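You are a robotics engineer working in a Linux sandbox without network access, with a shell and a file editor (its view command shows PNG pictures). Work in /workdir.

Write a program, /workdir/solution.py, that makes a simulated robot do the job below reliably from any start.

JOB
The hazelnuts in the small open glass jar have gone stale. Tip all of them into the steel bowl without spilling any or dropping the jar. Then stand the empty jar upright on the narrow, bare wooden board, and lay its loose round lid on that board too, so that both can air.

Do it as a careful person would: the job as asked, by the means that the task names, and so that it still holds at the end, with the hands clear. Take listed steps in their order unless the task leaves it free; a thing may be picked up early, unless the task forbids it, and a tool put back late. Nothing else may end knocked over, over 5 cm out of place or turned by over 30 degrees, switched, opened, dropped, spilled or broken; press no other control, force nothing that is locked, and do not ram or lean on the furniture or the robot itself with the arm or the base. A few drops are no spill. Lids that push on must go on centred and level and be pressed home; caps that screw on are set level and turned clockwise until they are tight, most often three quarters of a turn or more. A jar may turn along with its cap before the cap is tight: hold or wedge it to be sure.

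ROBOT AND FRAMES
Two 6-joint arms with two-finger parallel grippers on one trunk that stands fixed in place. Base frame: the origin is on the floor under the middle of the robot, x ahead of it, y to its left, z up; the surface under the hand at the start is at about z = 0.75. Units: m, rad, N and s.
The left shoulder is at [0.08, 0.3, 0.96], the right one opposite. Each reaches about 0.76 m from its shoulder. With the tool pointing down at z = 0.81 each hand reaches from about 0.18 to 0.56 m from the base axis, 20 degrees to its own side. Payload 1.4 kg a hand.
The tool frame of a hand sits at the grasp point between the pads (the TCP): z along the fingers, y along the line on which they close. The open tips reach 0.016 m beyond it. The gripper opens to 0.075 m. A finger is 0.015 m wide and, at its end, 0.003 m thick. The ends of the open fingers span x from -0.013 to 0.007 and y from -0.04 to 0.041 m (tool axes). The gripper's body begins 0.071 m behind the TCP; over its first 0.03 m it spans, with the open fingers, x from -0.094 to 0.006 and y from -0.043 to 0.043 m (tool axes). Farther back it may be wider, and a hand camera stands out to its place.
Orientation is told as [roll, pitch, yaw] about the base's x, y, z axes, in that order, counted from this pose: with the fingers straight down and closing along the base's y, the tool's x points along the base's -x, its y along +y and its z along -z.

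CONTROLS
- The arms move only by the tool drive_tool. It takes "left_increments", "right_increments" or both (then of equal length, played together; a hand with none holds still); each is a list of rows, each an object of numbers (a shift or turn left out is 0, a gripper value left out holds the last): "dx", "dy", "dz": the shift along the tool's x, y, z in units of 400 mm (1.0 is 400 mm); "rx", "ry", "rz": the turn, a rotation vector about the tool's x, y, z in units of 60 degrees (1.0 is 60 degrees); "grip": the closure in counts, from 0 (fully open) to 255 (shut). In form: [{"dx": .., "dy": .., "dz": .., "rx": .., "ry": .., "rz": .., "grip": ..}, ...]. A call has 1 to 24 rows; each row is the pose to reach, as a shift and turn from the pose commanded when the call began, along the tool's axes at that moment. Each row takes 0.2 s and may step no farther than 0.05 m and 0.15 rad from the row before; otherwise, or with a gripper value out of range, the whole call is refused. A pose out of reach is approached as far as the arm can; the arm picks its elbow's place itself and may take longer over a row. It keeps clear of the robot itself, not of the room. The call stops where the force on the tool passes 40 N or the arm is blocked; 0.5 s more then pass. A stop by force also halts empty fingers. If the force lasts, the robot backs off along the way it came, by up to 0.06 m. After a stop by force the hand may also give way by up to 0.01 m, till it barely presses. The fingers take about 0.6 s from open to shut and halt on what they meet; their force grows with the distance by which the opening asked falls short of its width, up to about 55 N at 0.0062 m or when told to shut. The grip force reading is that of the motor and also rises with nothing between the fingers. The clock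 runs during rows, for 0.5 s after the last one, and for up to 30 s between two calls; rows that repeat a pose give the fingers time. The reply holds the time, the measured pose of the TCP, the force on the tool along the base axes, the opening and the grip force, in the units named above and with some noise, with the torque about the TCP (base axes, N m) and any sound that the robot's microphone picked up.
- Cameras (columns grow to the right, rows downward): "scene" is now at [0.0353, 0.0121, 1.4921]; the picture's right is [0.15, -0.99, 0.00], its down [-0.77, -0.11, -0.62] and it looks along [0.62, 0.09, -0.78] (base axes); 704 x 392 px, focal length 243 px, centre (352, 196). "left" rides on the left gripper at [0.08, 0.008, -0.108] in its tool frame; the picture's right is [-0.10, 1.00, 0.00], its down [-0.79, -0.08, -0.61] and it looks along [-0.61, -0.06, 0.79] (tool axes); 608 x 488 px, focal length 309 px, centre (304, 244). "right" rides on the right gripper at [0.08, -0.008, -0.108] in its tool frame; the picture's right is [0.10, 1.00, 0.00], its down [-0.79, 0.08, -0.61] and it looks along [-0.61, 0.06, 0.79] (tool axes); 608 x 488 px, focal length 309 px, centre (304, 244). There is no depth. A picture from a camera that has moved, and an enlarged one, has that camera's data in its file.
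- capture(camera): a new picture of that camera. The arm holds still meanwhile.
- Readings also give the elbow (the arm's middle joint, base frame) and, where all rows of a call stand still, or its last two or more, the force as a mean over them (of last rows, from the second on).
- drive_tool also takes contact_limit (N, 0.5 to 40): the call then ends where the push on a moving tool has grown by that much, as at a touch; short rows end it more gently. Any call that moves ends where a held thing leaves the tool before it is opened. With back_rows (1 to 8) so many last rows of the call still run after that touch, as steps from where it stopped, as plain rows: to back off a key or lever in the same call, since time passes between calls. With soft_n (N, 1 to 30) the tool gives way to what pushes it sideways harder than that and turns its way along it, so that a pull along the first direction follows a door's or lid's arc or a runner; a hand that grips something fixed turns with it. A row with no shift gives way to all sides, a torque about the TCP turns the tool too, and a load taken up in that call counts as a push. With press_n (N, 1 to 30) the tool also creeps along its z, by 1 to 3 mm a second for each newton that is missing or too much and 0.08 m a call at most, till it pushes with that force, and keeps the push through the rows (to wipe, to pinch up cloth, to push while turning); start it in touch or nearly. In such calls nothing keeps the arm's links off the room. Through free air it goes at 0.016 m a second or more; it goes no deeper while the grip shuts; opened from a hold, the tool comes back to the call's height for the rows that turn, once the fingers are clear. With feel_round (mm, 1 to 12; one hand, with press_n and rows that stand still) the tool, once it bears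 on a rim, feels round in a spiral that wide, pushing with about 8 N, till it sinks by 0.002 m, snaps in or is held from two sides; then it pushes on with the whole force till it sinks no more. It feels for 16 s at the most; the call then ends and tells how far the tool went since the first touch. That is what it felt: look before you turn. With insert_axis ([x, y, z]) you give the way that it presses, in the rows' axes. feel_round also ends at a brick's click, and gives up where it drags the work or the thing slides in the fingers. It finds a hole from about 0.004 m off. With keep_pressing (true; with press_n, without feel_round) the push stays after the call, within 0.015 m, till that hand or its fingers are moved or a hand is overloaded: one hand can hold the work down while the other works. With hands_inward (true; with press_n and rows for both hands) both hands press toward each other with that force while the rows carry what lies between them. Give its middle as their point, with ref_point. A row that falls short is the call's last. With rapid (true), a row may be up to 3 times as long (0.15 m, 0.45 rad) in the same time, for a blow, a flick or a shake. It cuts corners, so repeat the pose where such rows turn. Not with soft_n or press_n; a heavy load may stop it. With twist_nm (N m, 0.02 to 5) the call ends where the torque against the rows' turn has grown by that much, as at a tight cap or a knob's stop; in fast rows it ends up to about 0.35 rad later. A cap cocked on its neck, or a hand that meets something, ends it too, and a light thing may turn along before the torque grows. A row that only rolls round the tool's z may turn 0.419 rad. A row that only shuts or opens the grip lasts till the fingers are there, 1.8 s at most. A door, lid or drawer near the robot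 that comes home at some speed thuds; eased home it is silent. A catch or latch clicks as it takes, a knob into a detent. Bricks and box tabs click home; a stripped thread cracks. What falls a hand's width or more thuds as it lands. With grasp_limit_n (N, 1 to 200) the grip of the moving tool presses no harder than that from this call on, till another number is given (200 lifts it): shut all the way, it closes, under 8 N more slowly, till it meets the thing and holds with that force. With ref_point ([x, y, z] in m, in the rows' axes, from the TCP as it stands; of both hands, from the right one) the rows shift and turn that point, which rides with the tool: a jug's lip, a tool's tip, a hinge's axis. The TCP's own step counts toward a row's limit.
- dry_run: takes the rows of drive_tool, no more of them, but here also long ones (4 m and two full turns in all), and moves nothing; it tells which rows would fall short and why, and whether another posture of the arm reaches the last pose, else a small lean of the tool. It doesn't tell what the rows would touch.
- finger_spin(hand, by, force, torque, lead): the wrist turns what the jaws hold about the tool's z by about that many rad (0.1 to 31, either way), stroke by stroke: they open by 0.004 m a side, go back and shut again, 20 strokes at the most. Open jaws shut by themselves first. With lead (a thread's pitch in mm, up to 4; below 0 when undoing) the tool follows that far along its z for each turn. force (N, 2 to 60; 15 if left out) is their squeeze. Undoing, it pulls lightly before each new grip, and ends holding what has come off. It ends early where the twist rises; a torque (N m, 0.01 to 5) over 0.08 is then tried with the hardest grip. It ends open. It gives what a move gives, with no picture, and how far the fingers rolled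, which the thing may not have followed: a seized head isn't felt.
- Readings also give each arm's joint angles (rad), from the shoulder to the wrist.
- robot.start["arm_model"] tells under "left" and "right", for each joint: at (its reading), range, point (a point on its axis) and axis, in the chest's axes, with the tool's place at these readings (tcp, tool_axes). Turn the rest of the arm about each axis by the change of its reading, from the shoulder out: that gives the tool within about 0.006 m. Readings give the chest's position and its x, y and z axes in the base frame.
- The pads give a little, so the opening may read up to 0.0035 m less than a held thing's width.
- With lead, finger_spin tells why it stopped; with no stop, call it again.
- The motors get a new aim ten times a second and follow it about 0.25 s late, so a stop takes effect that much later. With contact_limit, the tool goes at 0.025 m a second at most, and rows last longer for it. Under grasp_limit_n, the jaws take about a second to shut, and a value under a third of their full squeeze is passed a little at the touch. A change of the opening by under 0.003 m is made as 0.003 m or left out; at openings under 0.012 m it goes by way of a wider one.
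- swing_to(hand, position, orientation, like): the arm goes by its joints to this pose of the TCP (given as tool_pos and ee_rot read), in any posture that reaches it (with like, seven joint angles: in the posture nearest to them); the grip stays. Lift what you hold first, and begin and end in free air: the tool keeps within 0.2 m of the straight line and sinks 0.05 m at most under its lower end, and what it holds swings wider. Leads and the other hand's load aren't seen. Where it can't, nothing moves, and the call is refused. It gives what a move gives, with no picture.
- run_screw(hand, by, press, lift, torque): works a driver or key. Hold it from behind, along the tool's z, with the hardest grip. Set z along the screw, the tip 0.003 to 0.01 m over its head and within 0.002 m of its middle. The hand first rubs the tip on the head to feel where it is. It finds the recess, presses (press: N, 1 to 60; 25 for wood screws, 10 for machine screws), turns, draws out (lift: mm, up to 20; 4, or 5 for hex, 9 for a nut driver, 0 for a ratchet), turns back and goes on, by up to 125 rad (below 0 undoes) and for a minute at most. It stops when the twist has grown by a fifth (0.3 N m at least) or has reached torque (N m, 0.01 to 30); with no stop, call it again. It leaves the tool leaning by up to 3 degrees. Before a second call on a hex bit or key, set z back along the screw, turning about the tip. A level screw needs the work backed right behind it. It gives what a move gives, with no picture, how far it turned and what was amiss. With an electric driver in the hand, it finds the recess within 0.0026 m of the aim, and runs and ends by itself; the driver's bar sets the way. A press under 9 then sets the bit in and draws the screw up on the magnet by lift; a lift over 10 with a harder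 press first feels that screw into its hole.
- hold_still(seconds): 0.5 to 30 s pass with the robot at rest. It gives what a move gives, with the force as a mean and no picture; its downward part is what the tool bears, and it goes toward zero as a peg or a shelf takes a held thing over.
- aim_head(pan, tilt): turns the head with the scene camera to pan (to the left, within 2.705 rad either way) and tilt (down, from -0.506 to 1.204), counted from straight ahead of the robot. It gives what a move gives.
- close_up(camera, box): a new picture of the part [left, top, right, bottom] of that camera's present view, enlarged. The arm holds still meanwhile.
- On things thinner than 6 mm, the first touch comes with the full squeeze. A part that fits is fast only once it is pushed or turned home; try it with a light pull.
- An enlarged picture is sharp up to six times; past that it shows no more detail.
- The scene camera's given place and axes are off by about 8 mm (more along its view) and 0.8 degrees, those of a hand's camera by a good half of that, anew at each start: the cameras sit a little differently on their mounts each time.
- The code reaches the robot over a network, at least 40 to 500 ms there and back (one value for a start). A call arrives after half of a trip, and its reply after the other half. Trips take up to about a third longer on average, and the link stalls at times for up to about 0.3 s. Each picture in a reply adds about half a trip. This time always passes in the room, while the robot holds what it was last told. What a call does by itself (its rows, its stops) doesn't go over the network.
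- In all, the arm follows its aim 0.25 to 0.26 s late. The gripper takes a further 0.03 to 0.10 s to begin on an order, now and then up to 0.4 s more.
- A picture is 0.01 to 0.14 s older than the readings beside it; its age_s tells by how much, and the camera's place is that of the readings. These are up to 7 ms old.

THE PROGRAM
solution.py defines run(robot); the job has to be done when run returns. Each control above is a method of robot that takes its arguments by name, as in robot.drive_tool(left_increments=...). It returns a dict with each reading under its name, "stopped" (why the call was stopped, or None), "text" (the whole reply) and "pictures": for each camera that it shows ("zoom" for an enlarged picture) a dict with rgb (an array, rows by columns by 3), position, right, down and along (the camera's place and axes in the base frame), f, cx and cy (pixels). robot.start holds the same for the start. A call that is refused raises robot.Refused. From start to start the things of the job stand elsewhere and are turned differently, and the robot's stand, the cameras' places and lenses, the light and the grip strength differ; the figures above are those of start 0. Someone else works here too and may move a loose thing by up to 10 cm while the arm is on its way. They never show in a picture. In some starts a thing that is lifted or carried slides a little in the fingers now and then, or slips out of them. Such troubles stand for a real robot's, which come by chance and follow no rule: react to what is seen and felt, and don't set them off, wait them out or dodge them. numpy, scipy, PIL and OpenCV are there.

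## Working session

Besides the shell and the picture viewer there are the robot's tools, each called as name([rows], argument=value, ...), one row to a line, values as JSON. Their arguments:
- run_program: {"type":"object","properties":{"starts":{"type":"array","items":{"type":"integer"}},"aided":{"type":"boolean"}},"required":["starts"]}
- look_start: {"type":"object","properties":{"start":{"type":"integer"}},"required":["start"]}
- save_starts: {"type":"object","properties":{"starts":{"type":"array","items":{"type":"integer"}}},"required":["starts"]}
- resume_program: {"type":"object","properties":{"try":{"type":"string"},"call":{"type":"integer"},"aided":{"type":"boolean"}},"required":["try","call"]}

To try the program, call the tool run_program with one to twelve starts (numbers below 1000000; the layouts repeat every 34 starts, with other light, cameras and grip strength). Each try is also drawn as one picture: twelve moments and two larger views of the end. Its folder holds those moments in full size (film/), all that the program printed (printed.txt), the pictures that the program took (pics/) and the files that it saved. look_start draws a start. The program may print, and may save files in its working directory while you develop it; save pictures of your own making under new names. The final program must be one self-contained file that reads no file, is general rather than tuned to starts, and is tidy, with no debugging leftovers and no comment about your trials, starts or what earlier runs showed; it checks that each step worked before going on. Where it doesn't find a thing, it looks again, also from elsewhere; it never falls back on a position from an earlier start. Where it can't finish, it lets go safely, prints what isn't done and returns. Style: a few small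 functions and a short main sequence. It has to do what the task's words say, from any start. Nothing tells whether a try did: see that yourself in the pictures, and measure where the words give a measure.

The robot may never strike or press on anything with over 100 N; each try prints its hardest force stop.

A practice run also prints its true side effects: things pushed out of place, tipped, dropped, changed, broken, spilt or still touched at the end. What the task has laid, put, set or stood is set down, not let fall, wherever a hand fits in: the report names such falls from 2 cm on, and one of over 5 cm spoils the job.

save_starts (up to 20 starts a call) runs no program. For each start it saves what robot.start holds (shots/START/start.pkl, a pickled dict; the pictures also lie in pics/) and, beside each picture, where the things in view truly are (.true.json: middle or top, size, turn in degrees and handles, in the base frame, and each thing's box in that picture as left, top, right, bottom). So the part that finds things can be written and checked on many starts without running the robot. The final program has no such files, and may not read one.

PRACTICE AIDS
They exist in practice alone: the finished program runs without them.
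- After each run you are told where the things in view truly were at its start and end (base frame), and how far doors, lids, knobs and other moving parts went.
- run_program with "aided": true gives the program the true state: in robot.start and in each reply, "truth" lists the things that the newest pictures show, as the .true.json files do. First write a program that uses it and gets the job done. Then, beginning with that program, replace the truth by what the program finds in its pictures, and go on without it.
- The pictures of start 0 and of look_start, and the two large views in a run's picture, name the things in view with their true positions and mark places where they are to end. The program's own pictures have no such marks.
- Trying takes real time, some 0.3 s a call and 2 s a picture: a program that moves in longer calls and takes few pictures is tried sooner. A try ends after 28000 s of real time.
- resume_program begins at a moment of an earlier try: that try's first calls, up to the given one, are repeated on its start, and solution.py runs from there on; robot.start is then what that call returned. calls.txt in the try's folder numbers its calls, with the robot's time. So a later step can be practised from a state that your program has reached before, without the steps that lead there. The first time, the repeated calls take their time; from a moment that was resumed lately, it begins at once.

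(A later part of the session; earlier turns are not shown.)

run_program(starts=[0,1,2,3,4,5,6,7,8,9,10,11], aided=true)

```text
start 0: the program ran to its end; ended at 35 s after 27 calls; force stops 0; side effects: none; picture: runs/009_start0/film.png
truly, at the start (base frame, m): hazelnuts jar middle [0.454, 0.004, 0.807], turned 56.0 degrees; mixing bowl middle [0.624, 0.182, 0.801], turned -139.0 degrees; serving board middle [0.487, -0.261, 0.756], turned -114.0 degrees; lid middle [0.257, -0.116, 0.757], turned 135.0 degrees
truly, at the end (base frame, m): hazelnuts jar middle [0.454, 0.004, 0.807], turned 56.0 degrees; mixing bowl middle [0.624, 0.182, 0.801], turned -139.0 degrees; serving board middle [0.487, -0.261, 0.756], turned -114.0 degrees; lid middle [0.257, -0.116, 0.757], turned 135.0 degrees
go t 1.2 stop None pos [ 0.3981 -0.2999  0.9544] err [ 0.4 -0.2  0.1] dq [-0.001  0.012 -0.016  0.014 -0.    -0.001] F [-1.6, 0.6, -2.4] w 0.075 0.0
go t 4.1 stop None pos [ 0.1564 -0.5418  1.0746] err [2. 1. 1.] dq [ 0.01  -0.006  0.002 -0.003  0.003  0.002] F [2.4, -0.7, 2.2] w 0.075 0.0
go t 5.3 stop None pos [0.3946 0.3017 0.9604] err [ 0.6  0.7 -0.7] dq [ 0.002  0.01  -0.01   0.007 -0.     0.002] F [-2.2, 0.6, -2.1] w 0.075 0.0
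go t 8.2 stop None pos [0.1532 0.5412 1.0743] err [-1.2 -1.6  0.7] dq [-0.004 -0.009  0.004  0.002 -0.009 -0.003] F [2.8, 2.3, 4.5] w 0.075 0.1
go t 14.5 stop None pos [ 0.2584 -0.1142  0.8587] err [ 1.4  1.8 -1.3] dq [-0.002  0.014 -0.007 -0.004 -0.004  0.001] F [0.0, -0.3, 3.3] w 0.075 0.1
go t 15.5 stop None pos [ 0.2569 -0.1138  0.8101] err [-0.1  2.2  0.1] dq [ 0.004  0.006 -0.008  0.005 -0.003  0.003] F [-1.3, -1.4, 1.8] w 0.075 0.0
go t 18.4 stop None pos [ 0.4251 -0.0152  0.9332] err [-5.6 -0.3 -6.8] dq [0.007 0.    0.017 0.    0.004 0.005] F [-1.9, -0.5, 1.3] w 0.075 0.0
go t 19.4 stop None pos [0.4526 0.0063 0.8994] err [-1.4  2.3 -0.6] dq [ 0.004  0.003 -0.005  0.005  0.002  0.004] F [-5.8, -4.4, 0.3] w 0.075 0.1
go t 22.1 stop None pos [ 0.4568 -0.2644  0.9275] err [-0.3 -0.7 -2.5] dq [-0.     0.003  0.006 -0.007  0.002 -0.003] F [2.0, -0.8, -1.2] w 0.075 0.1
go t 25.9 stop None pos [ 0.1547 -0.5418  1.0745] err [0.3 1.  0.9] dq [ 0.008 -0.007  0.004 -0.002  0.01   0.009] F [0.8, 0.0, -2.8] w 0.075 0.1
go t 33.9 stop None pos [ 0.4499 -0.0002  0.9509] err [-4.1 -4.2  0.9] dq [-0.011  0.012 -0.033  0.041  0.009 -0.021] F [-2.3, 7.5, -0.2] w 0.075 0.1
go t 34.9 stop None pos [0.4509 0.0006 0.896 ] err [-3.1 -3.4  1. ] dq [-0.009 -0.004 -0.004  0.009  0.009 -0.004] F [-2.6, 2.8, 1.9] w 0.075 0.1

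start 1: the program ran to its end; ended at 35 s after 26 calls; force stops 0; side effects: none; picture: runs/009_start1/film.png
truly, at the start (base frame, m): hazelnuts jar middle [0.496, -0.013, 0.807], turned -110.0 degrees; mixing bowl middle [0.573, 0.222, 0.801], turned 87.0 degrees; serving board middle [0.664, -0.235, 0.756], turned -91.0 degrees; lid middle [0.48, -0.205, 0.757], turned -180.0 degrees
truly, at the end (base frame, m): hazelnuts jar middle [0.496, -0.013, 0.807], turned -110.0 degrees; mixing bowl middle [0.573, 0.222, 0.801], turned 87.0 degrees; serving board middle [0.664, -0.235, 0.756], turned -91.0 degrees; lid middle [0.48, -0.205, 0.757], turned -180.0 degrees
go t 1.2 stop None pos [ 0.398  -0.2993  0.9539] err [ 0.3  0.1 -0.5] dq [ 0.001  0.007 -0.007  0.005 -0.    -0.001] F [2.7, 0.3, -1.4] w 0.0751 0.0
go t 4.2 stop None pos [ 0.1556 -0.5415  1.075 ] err [1.2 1.3 1.4] dq [ 0.008 -0.009  0.002 -0.002  0.002  0.   ] F [1.9, 0.4, 2.4] w 0.0751 0.0
go t 5.4 stop None pos [0.397  0.2955 0.9546] err [-0.7 -1.1 -0.5] dq [-0.003  0.003 -0.001  0.004 -0.    -0.001] F [1.0, -0.1, -2.3] w 0.0751 0.0
go t 8.4 stop None pos [0.153  0.543  1.0766] err [-1.4  0.2  3. ] dq [ 0.003  0.001 -0.012  0.009 -0.002  0.003] F [2.1, 0.6, 2.0] w 0.0751 0.0
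go t 14.9 stop None pos [ 0.4775 -0.2045  0.8576] err [-2.5  0.5 -2.4] dq [ 0.002 -0.002  0.017 -0.016 -0.     0.004] F [0.6, -0.4, 2.0] w 0.0751 0.0
go t 16.1 stop None pos [ 0.4793 -0.2034  0.8093] err [-0.7  1.6 -0.7] dq [ 0.004  0.     0.007 -0.01   0.002  0.004] F [-0.7, -1.9, 3.2] w 0.0751 0.1
go t 18.9 stop None pos [ 0.4705 -0.0272  0.9381] err [-0.3  2.1 -1.9] dq [ 0.003  0.009 -0.003 -0.002  0.002  0.006] F [-0.1, -0.5, 1.3] w 0.0751 0.0
go t 20.0 stop None pos [ 0.4938 -0.0116  0.8983] err [-2.2  1.4 -1.7] dq [ 0.004  0.001 -0.     0.004  0.     0.003] F [-4.8, -2.8, 1.8] w 0.0751 0.1
go t 22.6 stop None pos [ 0.6341 -0.238   0.9318] err [-0.1  0.2  1.8] dq [ 0.001 -0.004  0.002  0.001  0.    -0.003] F [-5.8, -0.9, -1.5] w 0.0751 0.0
go t 28.0 stop None pos [ 0.1558 -0.5405  1.0732] err [ 1.4  2.3 -0.4] dq [ 0.008 -0.013  0.013 -0.007 -0.002 -0.   ] F [2.6, -2.0, 4.2] w 0.0751 0.0
go t 33.4 stop None pos [ 0.4953 -0.0108  0.9503] err [-0.7  2.2  0.3] dq [ 0.003 -0.011  0.017 -0.003 -0.009 -0.002] F [-4.3, 1.3, 0.5] w 0.0751 0.0
go t 34.6 stop None pos [ 0.4984 -0.0119  0.8949] err [ 2.4  1.1 -0.1] dq [ 0.003 -0.005  0.004 -0.013 -0.009 -0.007] F [1.6, -0.5, 1.5] w 0.0751 0.1

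start 2: the program ran to its end; ended at 37 s after 26 calls; force stops 0; side effects: none; picture: runs/009_start2/film.png
truly, at the start (base frame, m): hazelnuts jar middle [0.325, 0.146, 0.807], turned -37.0 degrees; mixing bowl middle [0.486, 0.478, 0.801], turned -135.0 degrees; serving board middle [0.501, -0.054, 0.756], turned 90.0 degrees; lid middle [0.33, -0.034, 0.757], turned -180.0 degrees
truly, at the end (base frame, m): hazelnuts jar middle [0.325, 0.146, 0.807], turned -37.0 degrees; mixing bowl middle [0.486, 0.478, 0.801], turned -135.0 degrees; serving board middle [0.501, -0.054, 0.756], turned 90.0 degrees; lid middle [0.33, -0.034, 0.757], turned -180.0 degrees
go t 1.2 stop None pos [ 0.3969 -0.3025  0.9547] err [-0.6  0.2  0.3] dq [ 0.001  0.005 -0.007  0.01   0.     0.001] F [1.0, -0.5, -1.9] w 0.075 0.0
go t 4.3 stop None pos [ 0.1556 -0.5425  1.0734] err [ 1.2  0.3 -0.2] dq [ 0.003 -0.002  0.004 -0.003 -0.004  0.002] F [0.3, -3.3, 4.4] w 0.075 0.0
go t 5.6 stop None pos [0.395  0.3014 0.9539] err [-1.8  0.2 -1.5] dq [ 0.001 -0.002  0.008  0.     0.     0.001] F [-1.8, -0.2, -2.8] w 0.075 0.0
go t 8.7 stop None pos [0.1527 0.5422 1.0742] err [-1.7 -0.6  0.6] dq [ 0.004 -0.007  0.004 -0.002 -0.002 -0.   ] F [1.9, 2.2, 4.0] w 0.075 0.1
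go t 16.7 stop None pos [ 0.329  -0.0342  0.8582] err [-1.  -0.2 -1.8] dq [-0.001 -0.001  0.008 -0.008 -0.004  0.   ] F [-1.8, -2.8, 1.5] w 0.075 0.0
go t 18.0 stop None pos [ 0.3286 -0.0339  0.8085] err [-1.4  0.1 -1.5] dq [ 0.     0.     0.006 -0.006 -0.004  0.002] F [-0.4, 0.5, 0.5] w 0.075 0.0
go t 21.4 stop None pos [0.3086 0.1199 0.9391] err [-1.4 -0.1 -0.9] dq [ 0.001 -0.     0.001  0.005 -0.003  0.007] F [1.9, 1.3, 0.1] w 0.075 0.0
go t 22.7 stop None pos [0.3235 0.145  0.9011] err [-1.5 -1.   1.1] dq [ 0.    -0.008  0.005  0.005  0.     0.005] F [-3.2, -5.9, 1.5] w 0.075 0.1
go t 25.4 stop None pos [ 0.4745 -0.0695  0.9288] err [-0.3 -0.9 -1.2] dq [-0.001  0.     0.002  0.001  0.    -0.   ] F [0.0, 0.4, -2.7] w 0.075 0.0
go t 30.9 stop None pos [ 0.1524 -0.5406  1.0743] err [-2.   2.2  0.7] dq [-0.001 -0.011  0.004  0.005  0.005  0.003] F [1.3, -0.4, 1.8] w 0.075 0.1
go t 35.6 stop None pos [0.3203 0.1453 0.9482] err [-4.7 -0.7 -1.8] dq [-0.003 -0.005  0.012  0.006 -0.005 -0.   ] F [0.4, 1.2, 1.8] w 0.075 0.1
go t 36.9 stop None pos [0.3252 0.1466 0.8929] err [ 0.2  0.6 -2.1] dq [ 0.     0.008 -0.004  0.004 -0.006  0.001] F [-2.6, -1.5, 1.3] w 0.075 0.1

start 3: the program ran to its end; ended at 34 s after 26 calls; force stops 0; side effects: none; picture: runs/009_start3/film.png
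truly, at the start (base frame, m): hazelnuts jar middle [0.436, 0.035, 0.807], turned 42.0 degrees; mixing bowl middle [0.646, 0.18, 0.801], turned 117.0 degrees; serving board middle [0.52, -0.236, 0.756], turned -165.0 degrees; lid middle [0.238, -0.097, 0.757], turned 135.0 degrees
truly, at the end (base frame, m): hazelnuts jar middle [0.436, 0.035, 0.807], turned 42.0 degrees; mixing bowl middle [0.646, 0.18, 0.801], turned 117.0 degrees; serving board middle [0.52, -0.236, 0.756], turned -165.0 degrees; lid middle [0.238, -0.097, 0.757], turned 135.0 degrees
go t 1.2 stop None pos [ 0.395  -0.2995  0.9546] err [-2.3  0.   0.3] dq [-0.    -0.002  0.002  0.007 -0.    -0.   ] F [-3.3, 0.3, -3.0] w 0.075 0.0
go t 4.2 stop None pos [ 0.1549 -0.5422  1.0738] err [0.5 0.6 0.2] dq [ 0.003 -0.007  0.008 -0.005  0.002  0.   ] F [0.1, -0.1, 1.3] w 0.075 0.0
go t 5.4 stop None pos [0.3968 0.3008 0.9555] err [-1.1  0.  -0.3] dq [-0.001  0.005 -0.002  0.008  0.     0.001] F [-1.9, 0.2, -2.3] w 0.075 0.1
go t 8.6 stop None pos [0.155  0.5427 1.0743] err [ 0.6 -0.1  0.7] dq [-0.006 -0.004  0.001 -0.003 -0.005 -0.   ] F [0.7, 2.6, 4.9] w 0.075 0.0
go t 15.6 stop None pos [ 0.2378 -0.0958  0.8582] err [-0.2  1.2 -1.8] dq [-0.002  0.009 -0.001 -0.005 -0.009 -0.001] F [-0.4, 1.0, 2.1] w 0.075 0.0
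go t 16.8 stop None pos [ 0.2358 -0.0966  0.8086] err [-2.2  0.4 -1.4] dq [ 0.003  0.004  0.002 -0.002 -0.007  0.003] F [0.6, 1.8, 3.0] w 0.075 0.0
go t 19.8 stop None pos [0.4119 0.0167 0.94  ] err [-1.8  1.8  0. ] dq [ 0.007  0.001 -0.006  0.014  0.007  0.006] F [-2.9, -2.8, -0.1] w 0.075 0.1
go t 20.9 stop None pos [0.434  0.0352 0.8999] err [-2.   0.2 -0.1] dq [ 0.005 -0.003 -0.005  0.016  0.006  0.005] F [-5.1, -3.5, 0.7] w 0.075 0.0
go t 23.7 stop None pos [ 0.4892 -0.242   0.9324] err [-1.1 -1.9  2.4] dq [-0.002 -0.007 -0.002  0.013  0.003 -0.   ] F [0.1, 0.8, -1.9] w 0.075 0.1
go t 28.1 stop None pos [ 0.153  -0.5425  1.0749] err [-1.4  0.3  1.3] dq [-0.001 -0.007  0.001 -0.002  0.007  0.002] F [-0.2, 1.7, -3.8] w 0.075 0.0
go t 33.0 stop None pos [0.4343 0.0349 0.9503] err [-1.7 -0.1  0.3] dq [-0.002 -0.003 -0.001  0.013 -0.007 -0.002] F [-10.1, -0.4, -0.3] w 0.075 0.2
go t 34.2 stop None pos [0.4347 0.0343 0.8936] err [-1.3 -0.7 -1.4] dq [-0.004 -0.003  0.005 -0.004 -0.007 -0.002] F [-0.8, 0.5, 0.9] w 0.075 0.2

start 4: the program ran to its end; ended at 41 s after 24 calls; force stops 0; side effects: none; picture: runs/009_start4/film.png
truly, at the start (base frame, m): hazelnuts jar middle [0.472, -0.205, 0.807], turned 83.0 degrees; mixing bowl middle [0.527, 0.19, 0.801], turned -71.0 degrees; serving board middle [0.658, -0.249, 0.756], turned -12.0 degrees; lid middle [0.48, -0.31, 0.757], turned -180.0 degrees
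truly, at the end (base frame, m): hazelnuts jar middle [0.472, -0.205, 0.807], turned 83.0 degrees; mixing bowl middle [0.527, 0.19, 0.801], turned -71.0 degrees; serving board middle [0.658, -0.249, 0.756], turned -12.0 degrees; lid middle [0.48, -0.31, 0.757], turned -180.0 degrees
go t 1.4 stop None pos [ 0.3974 -0.2996  0.9558] err [-1.4  0.   0.9] dq [-0.001  0.001 -0.005  0.011 -0.    -0.001] F [0.9, -0.1, -2.8] w 0.0751 0.0
go t 4.9 stop None pos [ 0.1549 -0.5419  1.0748] err [0.5 0.9 1.2] dq [ 0.004 -0.002 -0.003  0.004  0.    -0.002] F [0.7, -2.6, 4.7] w 0.0751 0.0
go t 6.6 stop None pos [0.3962 0.3016 0.9551] err [-0.5  0.8 -0.3] dq [ 0.002  0.005 -0.004  0.007 -0.002  0.002] F [-1.3, -0.7, -3.1] w 0.0751 0.0
go t 9.9 stop None pos [0.1542 0.5416 1.0737] err [-0.2 -1.2  0.1] dq [-0.004 -0.009  0.006 -0.003 -0.009 -0.007] F [0.9, 1.0, 2.3] w 0.0751 0.0
go t 20.4 stop None pos [ 0.4798 -0.3101  0.8592] err [-0.2 -0.1 -0.8] dq [-0.001  0.002 -0.001  0.002 -0.001  0.001] F [0.7, -1.0, 2.1] w 0.0751 0.0
go t 23.8 stop None pos [ 0.4433 -0.2109  0.9403] err [0.6 0.3 0.3] dq [-0.     0.004 -0.007  0.009 -0.001  0.001] F [4.4, 0.1, 0.5] w 0.0751 0.0
go t 26.2 stop None pos [ 0.4713 -0.204   0.9016] err [-0.7  1.   1.6] dq [ 0.003 -0.006 -0.005  0.013  0.001 -0.   ] F [1.1, -0.4, 0.9] w 0.0751 0.1
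go t 29.4 stop None pos [ 0.6275 -0.2514  0.9296] err [-0.6  0.1 -0.4] dq [ 0.001 -0.002  0.005 -0.002 -0.002 -0.002] F [-11.0, -0.4, -3.1] w 0.0751 0.1
go t 37.5 stop None pos [ 0.4713 -0.204   0.9498] err [-0.7  1.  -0.2] dq [ 0.002 -0.007  0.008 -0.01  -0.005 -0.   ] F [0.3, -0.8, 3.2] w 0.0751 0.0
go t 39.8 stop None pos [ 0.4732 -0.2031  0.8944] err [ 1.2  1.9 -0.6] dq [ 0.002  0.003 -0.006 -0.003 -0.005 -0.   ] F [-1.3, -1.7, 2.5] w 0.0751 0.0

start 5: the program ran to its end; ended at 38 s after 28 calls; force stops 0; side effects: none; picture: runs/009_start5/film.png
truly, at the start (base frame, m): hazelnuts jar middle [0.481, -0.095, 0.807], turned 57.0 degrees; mixing bowl middle [0.6, 0.113, 0.801], turned -175.0 degrees; serving board middle [0.694, -0.145, 0.756], turned 101.0 degrees; lid middle [0.43, -0.297, 0.757], turned -180.0 degrees
truly, at the end (base frame, m): hazelnuts jar middle [0.481, -0.095, 0.807], turned 57.0 degrees; mixing bowl middle [0.6, 0.113, 0.801], turned -175.0 degrees; serving board middle [0.694, -0.145, 0.756], turned 101.0 degrees; lid middle [0.43, -0.297, 0.757], turned -180.0 degrees
go t 1.2 stop None pos [ 0.3964 -0.3012  0.954 ] err [-0.7 -0.6 -0.6] dq [-0.003  0.001  0.002  0.001 -0.    -0.001] F [-1.7, 0.2, -2.6] w 0.075 0.1
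go t 4.2 stop None pos [ 0.1562 -0.5428  1.0742] err [ 1.8 -0.   0.6] dq [ 0.01   0.001 -0.001 -0.002  0.005  0.005] F [2.2, -1.7, 2.3] w 0.075 0.2
go t 5.3 stop None pos [0.3978 0.2989 0.9549] err [ 0.7 -0.9 -0.2] dq [-0.002  0.005 -0.007  0.002  0.    -0.   ] F [5.7, 0.3, 0.0] w 0.075 0.2
go t 8.3 stop None pos [0.155  0.5409 1.0739] err [ 0.6 -1.9  0.3] dq [-0.008 -0.007  0.002  0.004 -0.005 -0.005] F [2.2, 1.2, 2.2] w 0.075 0.1
go t 13.8 stop None pos [ 0.4291 -0.2972  0.8604] err [-0.9 -0.2  0.4] dq [-0.001 -0.003  0.003  0.003 -0.004  0.002] F [1.3, 0.3, 2.5] w 0.075 0.0
go t 14.9 stop None pos [ 0.4276 -0.2976  0.8091] err [-2.4 -0.6 -0.9] dq [-0.003 -0.002  0.009 -0.006 -0.004  0.002] F [0.5, -0.6, 2.5] w 0.075 0.0
go t 17.9 stop None pos [ 0.4544 -0.1083  0.9396] err [ 0.1  0.3 -0.4] dq [ 0.001  0.001 -0.002  0.007  0.002  0.004] F [-1.8, -0.9, 2.4] w 0.075 0.0
go t 18.9 stop None pos [ 0.4799 -0.095   0.9   ] err [-1.1  0.   0. ] dq [ 0.002 -0.004  0.     0.009  0.002  0.003] F [-3.7, -3.3, 2.0] w 0.075 0.1
go t 21.4 stop None pos [ 0.6661 -0.1528  0.9311] err [ 1.2 -0.7  1.1] dq [-0.003  0.008 -0.019  0.013 -0.002 -0.002] F [-13.4, -3.5, -2.5] w 0.075 0.1
go t 28.1 stop None pos [ 0.1539 -0.5427  1.0735] err [-0.5  0.1 -0.1] dq [ 0.001 -0.006  0.006 -0.005  0.005  0.009] F [2.2, -1.2, 2.1] w 0.075 0.1
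go t 36.3 stop None pos [ 0.4801 -0.0931  0.9503] err [-0.9  1.9  0.3] dq [ 0.001 -0.017  0.025 -0.007  0.008  0.002] F [-3.1, 8.3, -0.4] w 0.075 0.0
go t 37.4 stop None pos [ 0.4818 -0.0958  0.895 ] err [ 0.8 -0.8 -0. ] dq [ 0.001  0.    -0.006  0.001  0.008  0.001] F [0.1, -2.0, 2.4] w 0.075 0.0

start 6: the program ran to its end; ended at 40 s after 28 calls; force stops 0; side effects: none; picture: runs/009_start6/film.png
truly, at the start (base frame, m): hazelnuts jar middle [0.312, 0.139, 0.807], turned -13.0 degrees; mixing bowl middle [0.558, 0.358, 0.801], turned -74.0 degrees; serving board middle [0.585, -0.024, 0.756], turned 22.0 degrees; lid middle [0.33, -0.046, 0.757], turned -180.0 degrees
truly, at the end (base frame, m): hazelnuts jar middle [0.312, 0.139, 0.807], turned -13.0 degrees; mixing bowl middle [0.558, 0.358, 0.801], turned -74.0 degrees; serving board middle [0.585, -0.024, 0.756], turned 22.0 degrees; lid middle [0.33, -0.046, 0.757], turned -180.0 degrees
go t 1.2 stop None pos [ 0.3968 -0.2969  0.9538] err [-1.7  0.1 -0.3] dq [ 0.001  0.002  0.002  0.005  0.    -0.   ] F [-3.4, 0.6, -2.9] w 0.075 0.0
go t 4.2 stop None pos [ 0.1543 -0.5403  1.0728] err [-0.1  2.5 -0.8] dq [-0.003 -0.016  0.016 -0.007 -0.009 -0.01 ] F [0.3, -3.8, 2.6] w 0.075 0.1
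go t 5.4 stop None pos [0.3992 0.2961 0.9543] err [ 0.1 -0.8  0.1] dq [-0.002  0.007 -0.009  0.008 -0.    -0.002] F [0.6, -0.4, -2.2] w 0.075 0.0
go t 8.4 stop None pos [0.1558 0.5415 1.0746] err [ 1.4 -1.3  1. ] dq [-0.008 -0.007  0.002 -0.002 -0.     0.005] F [1.9, 0.4, 1.5] w 0.075 0.0
go t 15.5 stop None pos [ 0.3296 -0.0458  0.8577] err [-0.4  0.2 -2.3] dq [ 0.003  0.002  0.009 -0.013  0.008  0.01 ] F [0.1, 0.0, 2.3] w 0.075 0.1
go t 16.7 stop None pos [ 0.329  -0.0459  0.8086] err [-1.   0.1 -1.4] dq [ 0.003  0.002  0.004 -0.006  0.008  0.01 ] F [-0.1, 1.1, 2.4] w 0.075 0.1
go t 19.8 stop None pos [0.2987 0.1105 0.9409] err [ 1.7 -2.5  0.9] dq [-0.004 -0.004 -0.002  0.012  0.006  0.   ] F [3.4, 3.5, -1.8] w 0.075 0.1
go t 21.0 stop None pos [0.3137 0.1377 0.9007] err [ 1.7 -1.3  0.7] dq [-0.003 -0.003  0.002  0.     0.    -0.004] F [-2.7, -5.9, 1.0] w 0.075 0.0
go t 23.7 stop None pos [ 0.5611 -0.0376  0.9321] err [2.7 0.4 2.1] dq [-0.002  0.008 -0.022  0.012 -0.007 -0.01 ] F [-5.0, -1.7, -0.7] w 0.075 0.0
go t 30.5 stop None pos [ 0.1552 -0.5405  1.0731] err [ 0.8  2.3 -0.5] dq [ 0.004 -0.014  0.013 -0.007 -0.002 -0.003] F [2.6, -2.7, 3.6] w 0.075 0.0
go t 38.7 stop None pos [0.31   0.1436 0.9481] err [-2.   4.6 -1.9] dq [ 0.002  0.     0.009  0.013  0.007 -0.007] F [0.9, -1.4, 1.3] w 0.075 0.0
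go t 39.8 stop None pos [0.3102 0.1414 0.8944] err [-1.8  2.4 -0.6] dq [-0.001 -0.004  0.01   0.002  0.006 -0.005] F [-0.1, -0.4, 2.0] w 0.075 0.1

start 7: the program ran to its end; ended at 45 s after 27 calls; force stops 0; side effects: none; picture: runs/009_start7/film.png
truly, at the start (base frame, m): hazelnuts jar middle [0.547, -0.025, 0.807], turned 115.0 degrees; mixing bowl middle [0.639, 0.24, 0.801], turned 68.0 degrees; serving board middle [0.402, -0.216, 0.756], turned 5.0 degrees; lid middle [0.298, -0.086, 0.757], turned 135.0 degrees
truly, at the end (base frame, m): hazelnuts jar middle [0.547, -0.025, 0.807], turned 115.0 degrees; mixing bowl middle [0.639, 0.24, 0.801], turned 68.0 degrees; serving board middle [0.402, -0.216, 0.756], turned 5.0 degrees; lid middle [0.298, -0.086, 0.757], turned 135.0 degrees
go t 1.4 stop None pos [ 0.3945 -0.3013  0.9545] err [-1.8 -0.1  0.5] dq [ 0.001  0.001 -0.002  0.011 -0.     0.001] F [0.7, 0.1, -3.0] w 0.0751 0.0
go t 4.8 stop None pos [ 0.152  -0.5411  1.0747] err [-2.4  1.7  1.1] dq [-0.004 -0.011  0.002  0.004  0.003  0.005] F [1.6, -3.4, 4.9] w 0.0751 0.2
go t 6.3 stop None pos [0.3976 0.2967 0.9546] err [-0.5 -0.3 -0.2] dq [-0.001  0.008 -0.008  0.01  -0.    -0.001] F [-4.6, -0.1, -3.8] w 0.0751 0.2
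go t 9.6 stop None pos [0.1566 0.5421 1.0758] err [ 2.2 -0.7  2.2] dq [-0.015 -0.002 -0.005  0.    -0.01  -0.007] F [1.8, 1.3, 2.6] w 0.0751 0.1
go t 19.6 stop None pos [ 0.2963 -0.0857  0.8596] err [-1.7  0.3 -0.4] dq [ 0.003  0.002  0.     0.003 -0.005  0.003] F [0.6, 1.1, 2.6] w 0.0751 0.0
go t 21.6 stop None pos [ 0.2968 -0.0856  0.8096] err [-1.2  0.4 -0.4] dq [ 0.001  0.002 -0.     0.004 -0.005  0.003] F [-1.1, 1.2, 4.0] w 0.0751 0.1
go t 25.5 stop None pos [ 0.5202 -0.0386  0.9396] err [-0.8  1.4 -0.4] dq [ 0.005  0.003 -0.006  0.011  0.003  0.002] F [-4.9, -1.9, 0.4] w 0.0751 0.0
go t 27.4 stop None pos [ 0.5455 -0.0228  0.8988] err [-1.5  2.2 -1.2] dq [ 0.006  0.002 -0.005  0.01   0.006  0.003] F [-6.4, -3.6, 1.2] w 0.0751 0.1
go t 30.8 stop None pos [ 0.3739 -0.2233  0.9332] err [ 1.  -0.1  3.2] dq [ 0.002 -0.002 -0.008  0.008  0.005 -0.002] F [3.7, 1.4, 0.6] w 0.0751 0.0
go t 35.3 stop None pos [ 0.1531 -0.5427  1.0745] err [-1.3  0.1  0.9] dq [ 0.003 -0.006  0.002 -0.     0.012  0.01 ] F [1.5, 0.5, -2.4] w 0.0751 0.1
go t 42.3 stop None pos [ 0.5492 -0.0245  0.9497] err [ 2.2  0.5 -0.3] dq [ 0.001 -0.005  0.01  -0.02  -0.006 -0.004] F [-6.2, 0.2, -0.2] w 0.0751 0.1
go t 44.2 stop None pos [ 0.5488 -0.0258  0.8942] err [ 1.8 -0.8 -0.8] dq [-0.002 -0.002  0.004 -0.015 -0.006 -0.007] F [5.6, -1.1, 0.5] w 0.0751 0.0

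start 8: the program ran to its end; ended at 26 s after 21 calls; force stops 0; side effects: none; picture: runs/009_start8/film.png
truly, at the start (base frame, m): hazelnuts jar middle [0.648, 0.067, 0.807], turned -179.0 degrees; mixing bowl middle [0.546, 0.254, 0.801], turned 2.0 degrees; serving board middle [0.739, -0.142, 0.756], turned -128.0 degrees; lid middle [0.508, -0.15, 0.757], turned -180.0 degrees
truly, at the end (base frame, m): hazelnuts jar middle [0.648, 0.067, 0.807], turned -179.0 degrees; mixing bowl middle [0.546, 0.254, 0.801], turned 2.0 degrees; serving board middle [0.739, -0.142, 0.756], turned -128.0 degrees; lid middle [0.508, -0.15, 0.757], turned -180.0 degrees
go t 1.2 stop None pos [ 0.3984 -0.3035  0.9539] err [ 0.4 -0.1 -0.6] dq [-0.     0.007 -0.006  0.004 -0.    -0.   ] F [-0.1, 0.1, -2.9] w 0.075 0.0
go t 4.4 stop None pos [ 0.1549 -0.5418  1.0745] err [0.5 1.  0.9] dq [ 0.001 -0.006  0.001  0.    -0.004  0.003] F [1.8, -1.3, 2.9] w 0.075 0.0
go t 5.7 stop None pos [0.3962 0.3006 0.9543] err [-0.7 -0.4 -1.3] dq [-0.002  0.006 -0.004  0.006  0.     0.   ] F [-1.4, 0.9, -2.6] w 0.075 0.1
go t 8.8 stop None pos [0.1548 0.5412 1.0733] err [ 0.4 -1.6 -0.3] dq [-0.01  -0.007  0.008 -0.002 -0.012 -0.005] F [1.0, 2.5, 4.8] w 0.075 0.1
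go t 17.1 stop None pos [ 0.5081 -0.1509  0.8594] err [ 0.1 -0.9 -0.6] dq [-0.004  0.     0.003 -0.002 -0.005  0.004] F [1.3, 1.5, 3.1] w 0.075 0.0
go t 18.5 stop None pos [ 0.5074 -0.1503  0.8103] err [-0.6 -0.3  0.3] dq [-0.002 -0.004  0.002  0.003 -0.005  0.004] F [3.5, 0.6, 1.7] w 0.075 0.1
go t 22.0 stop None pos [0.6215 0.0503 0.9421] err [-1.3 -0.4  2.1] dq [ 0.    -0.012  0.019 -0.012 -0.001  0.002] F [-4.1, -1.6, 0.5] w 0.075 0.1
go t 23.4 stop None pos [0.6461 0.0665 0.9027] err [-1.9 -0.5  2.7] dq [ 0.001 -0.024  0.042 -0.027  0.003  0.002] F [-12.4, -7.8, 0.1] w 0.075 0.0
go t 26.1 stop None pos [ 0.6834 -0.1558  0.9393] err [ 0.1 -0.8  9.3] dq [-0.002 -0.03   0.031 -0.018 -0.002  0.002] F [-6.3, -1.2, -0.7] w 0.075 0.0

start 9: the program ran to its end; ended at 26 s after 22 calls; force stops 0; side effects: none; picture: runs/009_start9/film.png
truly, at the start (base frame, m): hazelnuts jar middle [0.593, -0.008, 0.807], turned 134.0 degrees; mixing bowl middle [0.666, 0.31, 0.801], turned -32.0 degrees; serving board middle [0.552, -0.203, 0.756], turned -7.0 degrees; lid middle [0.397, 0.001, 0.757], turned 135.0 degrees
truly, at the end (base frame, m): hazelnuts jar middle [0.593, -0.008, 0.807], turned 134.0 degrees; mixing bowl middle [0.666, 0.31, 0.801], turned -32.0 degrees; serving board middle [0.552, -0.203, 0.756], turned -7.0 degrees; lid middle [0.397, 0.001, 0.757], turned 135.0 degrees
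go t 1.2 stop None pos [ 0.3975 -0.2993  0.9532] err [-1.   0.5 -0.8] dq [ 0.002  0.004 -0.001  0.005 -0.    -0.   ] F [-3.7, -0.5, -3.6] w 0.0749 0.1
go t 4.3 stop None pos [ 0.1559 -0.5428  1.0757] err [ 1.5 -0.   2.1] dq [ 0.008  0.001 -0.008  0.004  0.003 -0.002] F [1.1, -1.3, 3.6] w 0.0749 0.1
go t 5.5 stop None pos [0.3951 0.2991 0.9641] err [-0.4 -0.2 -0.3] dq [ 0.     0.007 -0.005  0.007 -0.     0.   ] F [-3.9, -0.8, -3.9] w 0.0749 0.1
go t 8.6 stop None pos [0.1528 0.5429 1.0747] err [-1.6  0.1  1.1] dq [-0.001 -0.006  0.001 -0.002 -0.012 -0.002] F [3.3, 1.9, 4.7] w 0.0749 0.0
go t 17.8 stop None pos [0.3962 0.001  0.8605] err [-0.8 -0.   0.5] dq [ 0.001 -0.005  0.005 -0.002 -0.     0.001] F [-2.3, -3.0, 1.6] w 0.0749 0.1
go t 19.1 stop None pos [0.3943 0.0004 0.8097] err [-2.7 -0.6 -0.3] dq [ 0.002 -0.007  0.013 -0.005 -0.     0.002] F [-0.2, 0.7, 1.4] w 0.0749 0.1
go t 22.4 stop None pos [ 0.5671 -0.0227  0.9384] err [ 0.1  0.3 -1.6] dq [ 0.     0.006 -0.007  0.009  0.001 -0.001] F [3.8, 2.2, 0.6] w 0.0749 0.0
go t 23.7 stop None pos [ 0.5927 -0.0069  0.899 ] err [-0.3  1.1 -1. ] dq [ 0.001  0.003  0.    -0.003  0.001  0.   ] F [-8.5, -4.6, 0.5] w 0.0749 0.1
go t 26.2 stop None pos [ 0.5221 -0.2091  0.9269] err [-0.5 -0.3 -3.1] dq [-0.001  0.006  0.001  0.002 -0.002 -0.007] F [4.9, 1.5, -0.1] w 0.0749 0.1

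start 10: the program ran to its end; ended at 37 s after 26 calls; force stops 0; side effects: none; picture: runs/009_start10/film.png
truly, at the start (base frame, m): hazelnuts jar middle [0.584, -0.015, 0.807], turned -28.0 degrees; mixing bowl middle [0.635, 0.201, 0.801], turned -16.0 degrees; serving board middle [0.602, -0.212, 0.756], turned 134.0 degrees; lid middle [0.429, -0.25, 0.757], turned -180.0 degrees
truly, at the end (base frame, m): hazelnuts jar middle [0.584, -0.015, 0.807], turned -28.0 degrees; mixing bowl middle [0.635, 0.201, 0.801], turned -16.0 degrees; serving board middle [0.602, -0.212, 0.756], turned 134.0 degrees; lid middle [0.429, -0.25, 0.757], turned -180.0 degrees
go t 1.3 stop None pos [ 0.3981 -0.2998  0.9552] err [-0.2  0.4  0.6] dq [ 0.001  0.    -0.003  0.006  0.     0.   ] F [3.7, -0.5, -0.5] w 0.0751 0.1
go t 4.6 stop None pos [ 0.1525 -0.5435  1.0762] err [-1.9 -0.7  2.6] dq [-0.01  -0.004 -0.005  0.    -0.005 -0.007] F [0.2, -1.2, -0.3] w 0.0751 0.0
go t 6.0 stop None pos [0.3958 0.2986 0.9554] err [-1.3 -0.2 -0.2] dq [-0.    -0.002  0.004  0.001  0.    -0.   ] F [-1.4, 0.3, -2.5] w 0.0751 0.0
go t 9.3 stop None pos [0.1538 0.5425 1.075 ] err [-0.6 -0.3  1.4] dq [-0.001 -0.004 -0.001  0.002 -0.007 -0.005] F [1.5, 1.1, 2.6] w 0.0751 0.1
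go t 17.6 stop None pos [ 0.428  -0.2494  0.8579] err [-1.   0.6 -2.1] dq [ 0.002  0.     0.012 -0.017  0.001  0.005] F [-0.2, 0.5, 2.5] w 0.0751 0.0
go t 19.3 stop None pos [ 0.4279 -0.2489  0.8093] err [-1.1  1.1 -0.7] dq [ 0.004  0.001  0.004 -0.004  0.     0.004] F [-0.7, -0.3, 2.3] w 0.0751 0.0
go t 23.0 stop None pos [ 0.5593 -0.0317  0.9434] err [ 1.3 -1.7  3.4] dq [-0.004 -0.007 -0.001  0.002 -0.003  0.005] F [-8.1, -4.3, 0.9] w 0.0751 0.0
go t 24.7 stop None pos [ 0.5835 -0.0168  0.9009] err [-0.5 -1.8  0.9] dq [-0.003 -0.006  0.006  0.002 -0.004  0.004] F [-6.0, -4.0, 0.2] w 0.0751 0.3
go t 27.6 stop None pos [ 0.572  -0.2189  0.9281] err [-0.4 -2.1 -1.9] dq [-0.004 -0.001  0.007 -0.004 -0.004 -0.003] F [9.2, 1.6, 0.9] w 0.0751 0.0
go t 34.9 stop None pos [ 0.5832 -0.0147  0.9493] err [-0.8  0.3 -0.7] dq [-0.    -0.004  0.004  0.002 -0.008  0.008] F [-0.9, -0.9, 0.6] w 0.0751 0.0
go t 36.6 stop None pos [ 0.5841 -0.0139  0.8957] err [0.1 1.1 0.7] dq [ 0.002 -0.004 -0.001  0.001 -0.008  0.006] F [-0.5, -0.9, 1.8] w 0.0751 0.0

start 11: the program ran to its end; ended at 32 s after 26 calls; force stops 0; side effects: none; picture: runs/009_start11/film.png
truly, at the start (base frame, m): hazelnuts jar middle [0.371, 0.025, 0.807], turned -165.0 degrees; mixing bowl middle [0.687, 0.061, 0.801], turned -28.0 degrees; serving board middle [0.506, -0.201, 0.756], turned -90.0 degrees; lid middle [0.264, -0.052, 0.757], turned 135.0 degrees
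truly, at the end (base frame, m): hazelnuts jar middle [0.371, 0.025, 0.807], turned -165.0 degrees; mixing bowl middle [0.687, 0.061, 0.801], turned -28.0 degrees; serving board middle [0.506, -0.201, 0.756], turned -90.0 degrees; lid middle [0.264, -0.052, 0.757], turned 135.0 degrees
go t 1.2 stop None pos [ 0.3964 -0.3007  0.9542] err [-2.2  0.1 -0.6] dq [ 0.    -0.003  0.006  0.001  0.002  0.   ] F [3.0, -0.3, -2.1] w 0.0749 0.1
go t 4.1 stop None pos [ 0.1549 -0.5412  1.0767] err [0.5 1.6 3.1] dq [ 0.001 -0.007 -0.006  0.007 -0.005 -0.005] F [1.6, 0.0, 0.8] w 0.0749 0.0
go t 5.3 stop None pos [0.3986 0.3015 0.9555] err [ 0.4  0.8 -0.3] dq [ 0.001  0.011 -0.01   0.01  -0.    -0.001] F [-0.1, -0.7, -2.8] w 0.0749 0.0
go t 8.3 stop None pos [0.1567 0.5411 1.075 ] err [ 2.3 -1.7  1.4] dq [-0.018 -0.002 -0.003  0.002 -0.012 -0.009] F [1.2, -0.1, -0.8] w 0.0749 0.0
go t 14.7 stop None pos [ 0.2637 -0.0498  0.8604] err [-0.3  2.2  0.4] dq [ 0.006  0.001 -0.002 -0.002  0.005  0.005] F [-0.5, 0.6, 2.1] w 0.0749 0.0
go t 15.7 stop None pos [ 0.264  -0.0516  0.8106] err [0.  0.4 0.6] dq [ 0.003 -0.001  0.001 -0.002  0.005 -0.001] F [-1.7, -0.1, 3.3] w 0.0749 0.2
go t 18.5 stop None pos [0.3489 0.0043 0.9428] err [-0.9  0.5  2.8] dq [ 0.003 -0.008 -0.004  0.009  0.002 -0.003] F [1.5, 3.4, 0.0] w 0.0749 0.0
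go t 19.6 stop None pos [0.3703 0.0242 0.8989] err [-0.7 -0.8 -1.1] dq [-0.001 -0.001  0.006 -0.005  0.    -0.005] F [-3.5, -3.3, 0.3] w 0.0749 0.1
go t 22.0 stop None pos [ 0.4774 -0.2068  0.9275] err [ 0.7  0.7 -2.5] dq [ 0.002  0.006  0.001 -0.008 -0.002 -0.003] F [-4.1, -1.3, 0.0] w 0.0749 0.1
go t 26.2 stop None pos [ 0.1553 -0.5414  1.0759] err [0.9 1.4 2.3] dq [ 0.003 -0.007 -0.001  0.002 -0.007 -0.012] F [0.7, 0.8, -1.6] w 0.0749 0.1
go t 31.0 stop None pos [0.372  0.0249 0.9483] err [ 1.  -0.1 -1.7] dq [-0.001  0.001 -0.005 -0.003 -0.012  0.005] F [-4.6, 0.6, 0.3] w 0.0749 0.0
go t 32.0 stop None pos [0.3696 0.0242 0.8937] err [-1.4 -0.8 -1.3] dq [-0.003 -0.005  0.009 -0.011 -0.007 -0.009] F [2.5, -0.2, 0.6] w 0.0749 0.0
```

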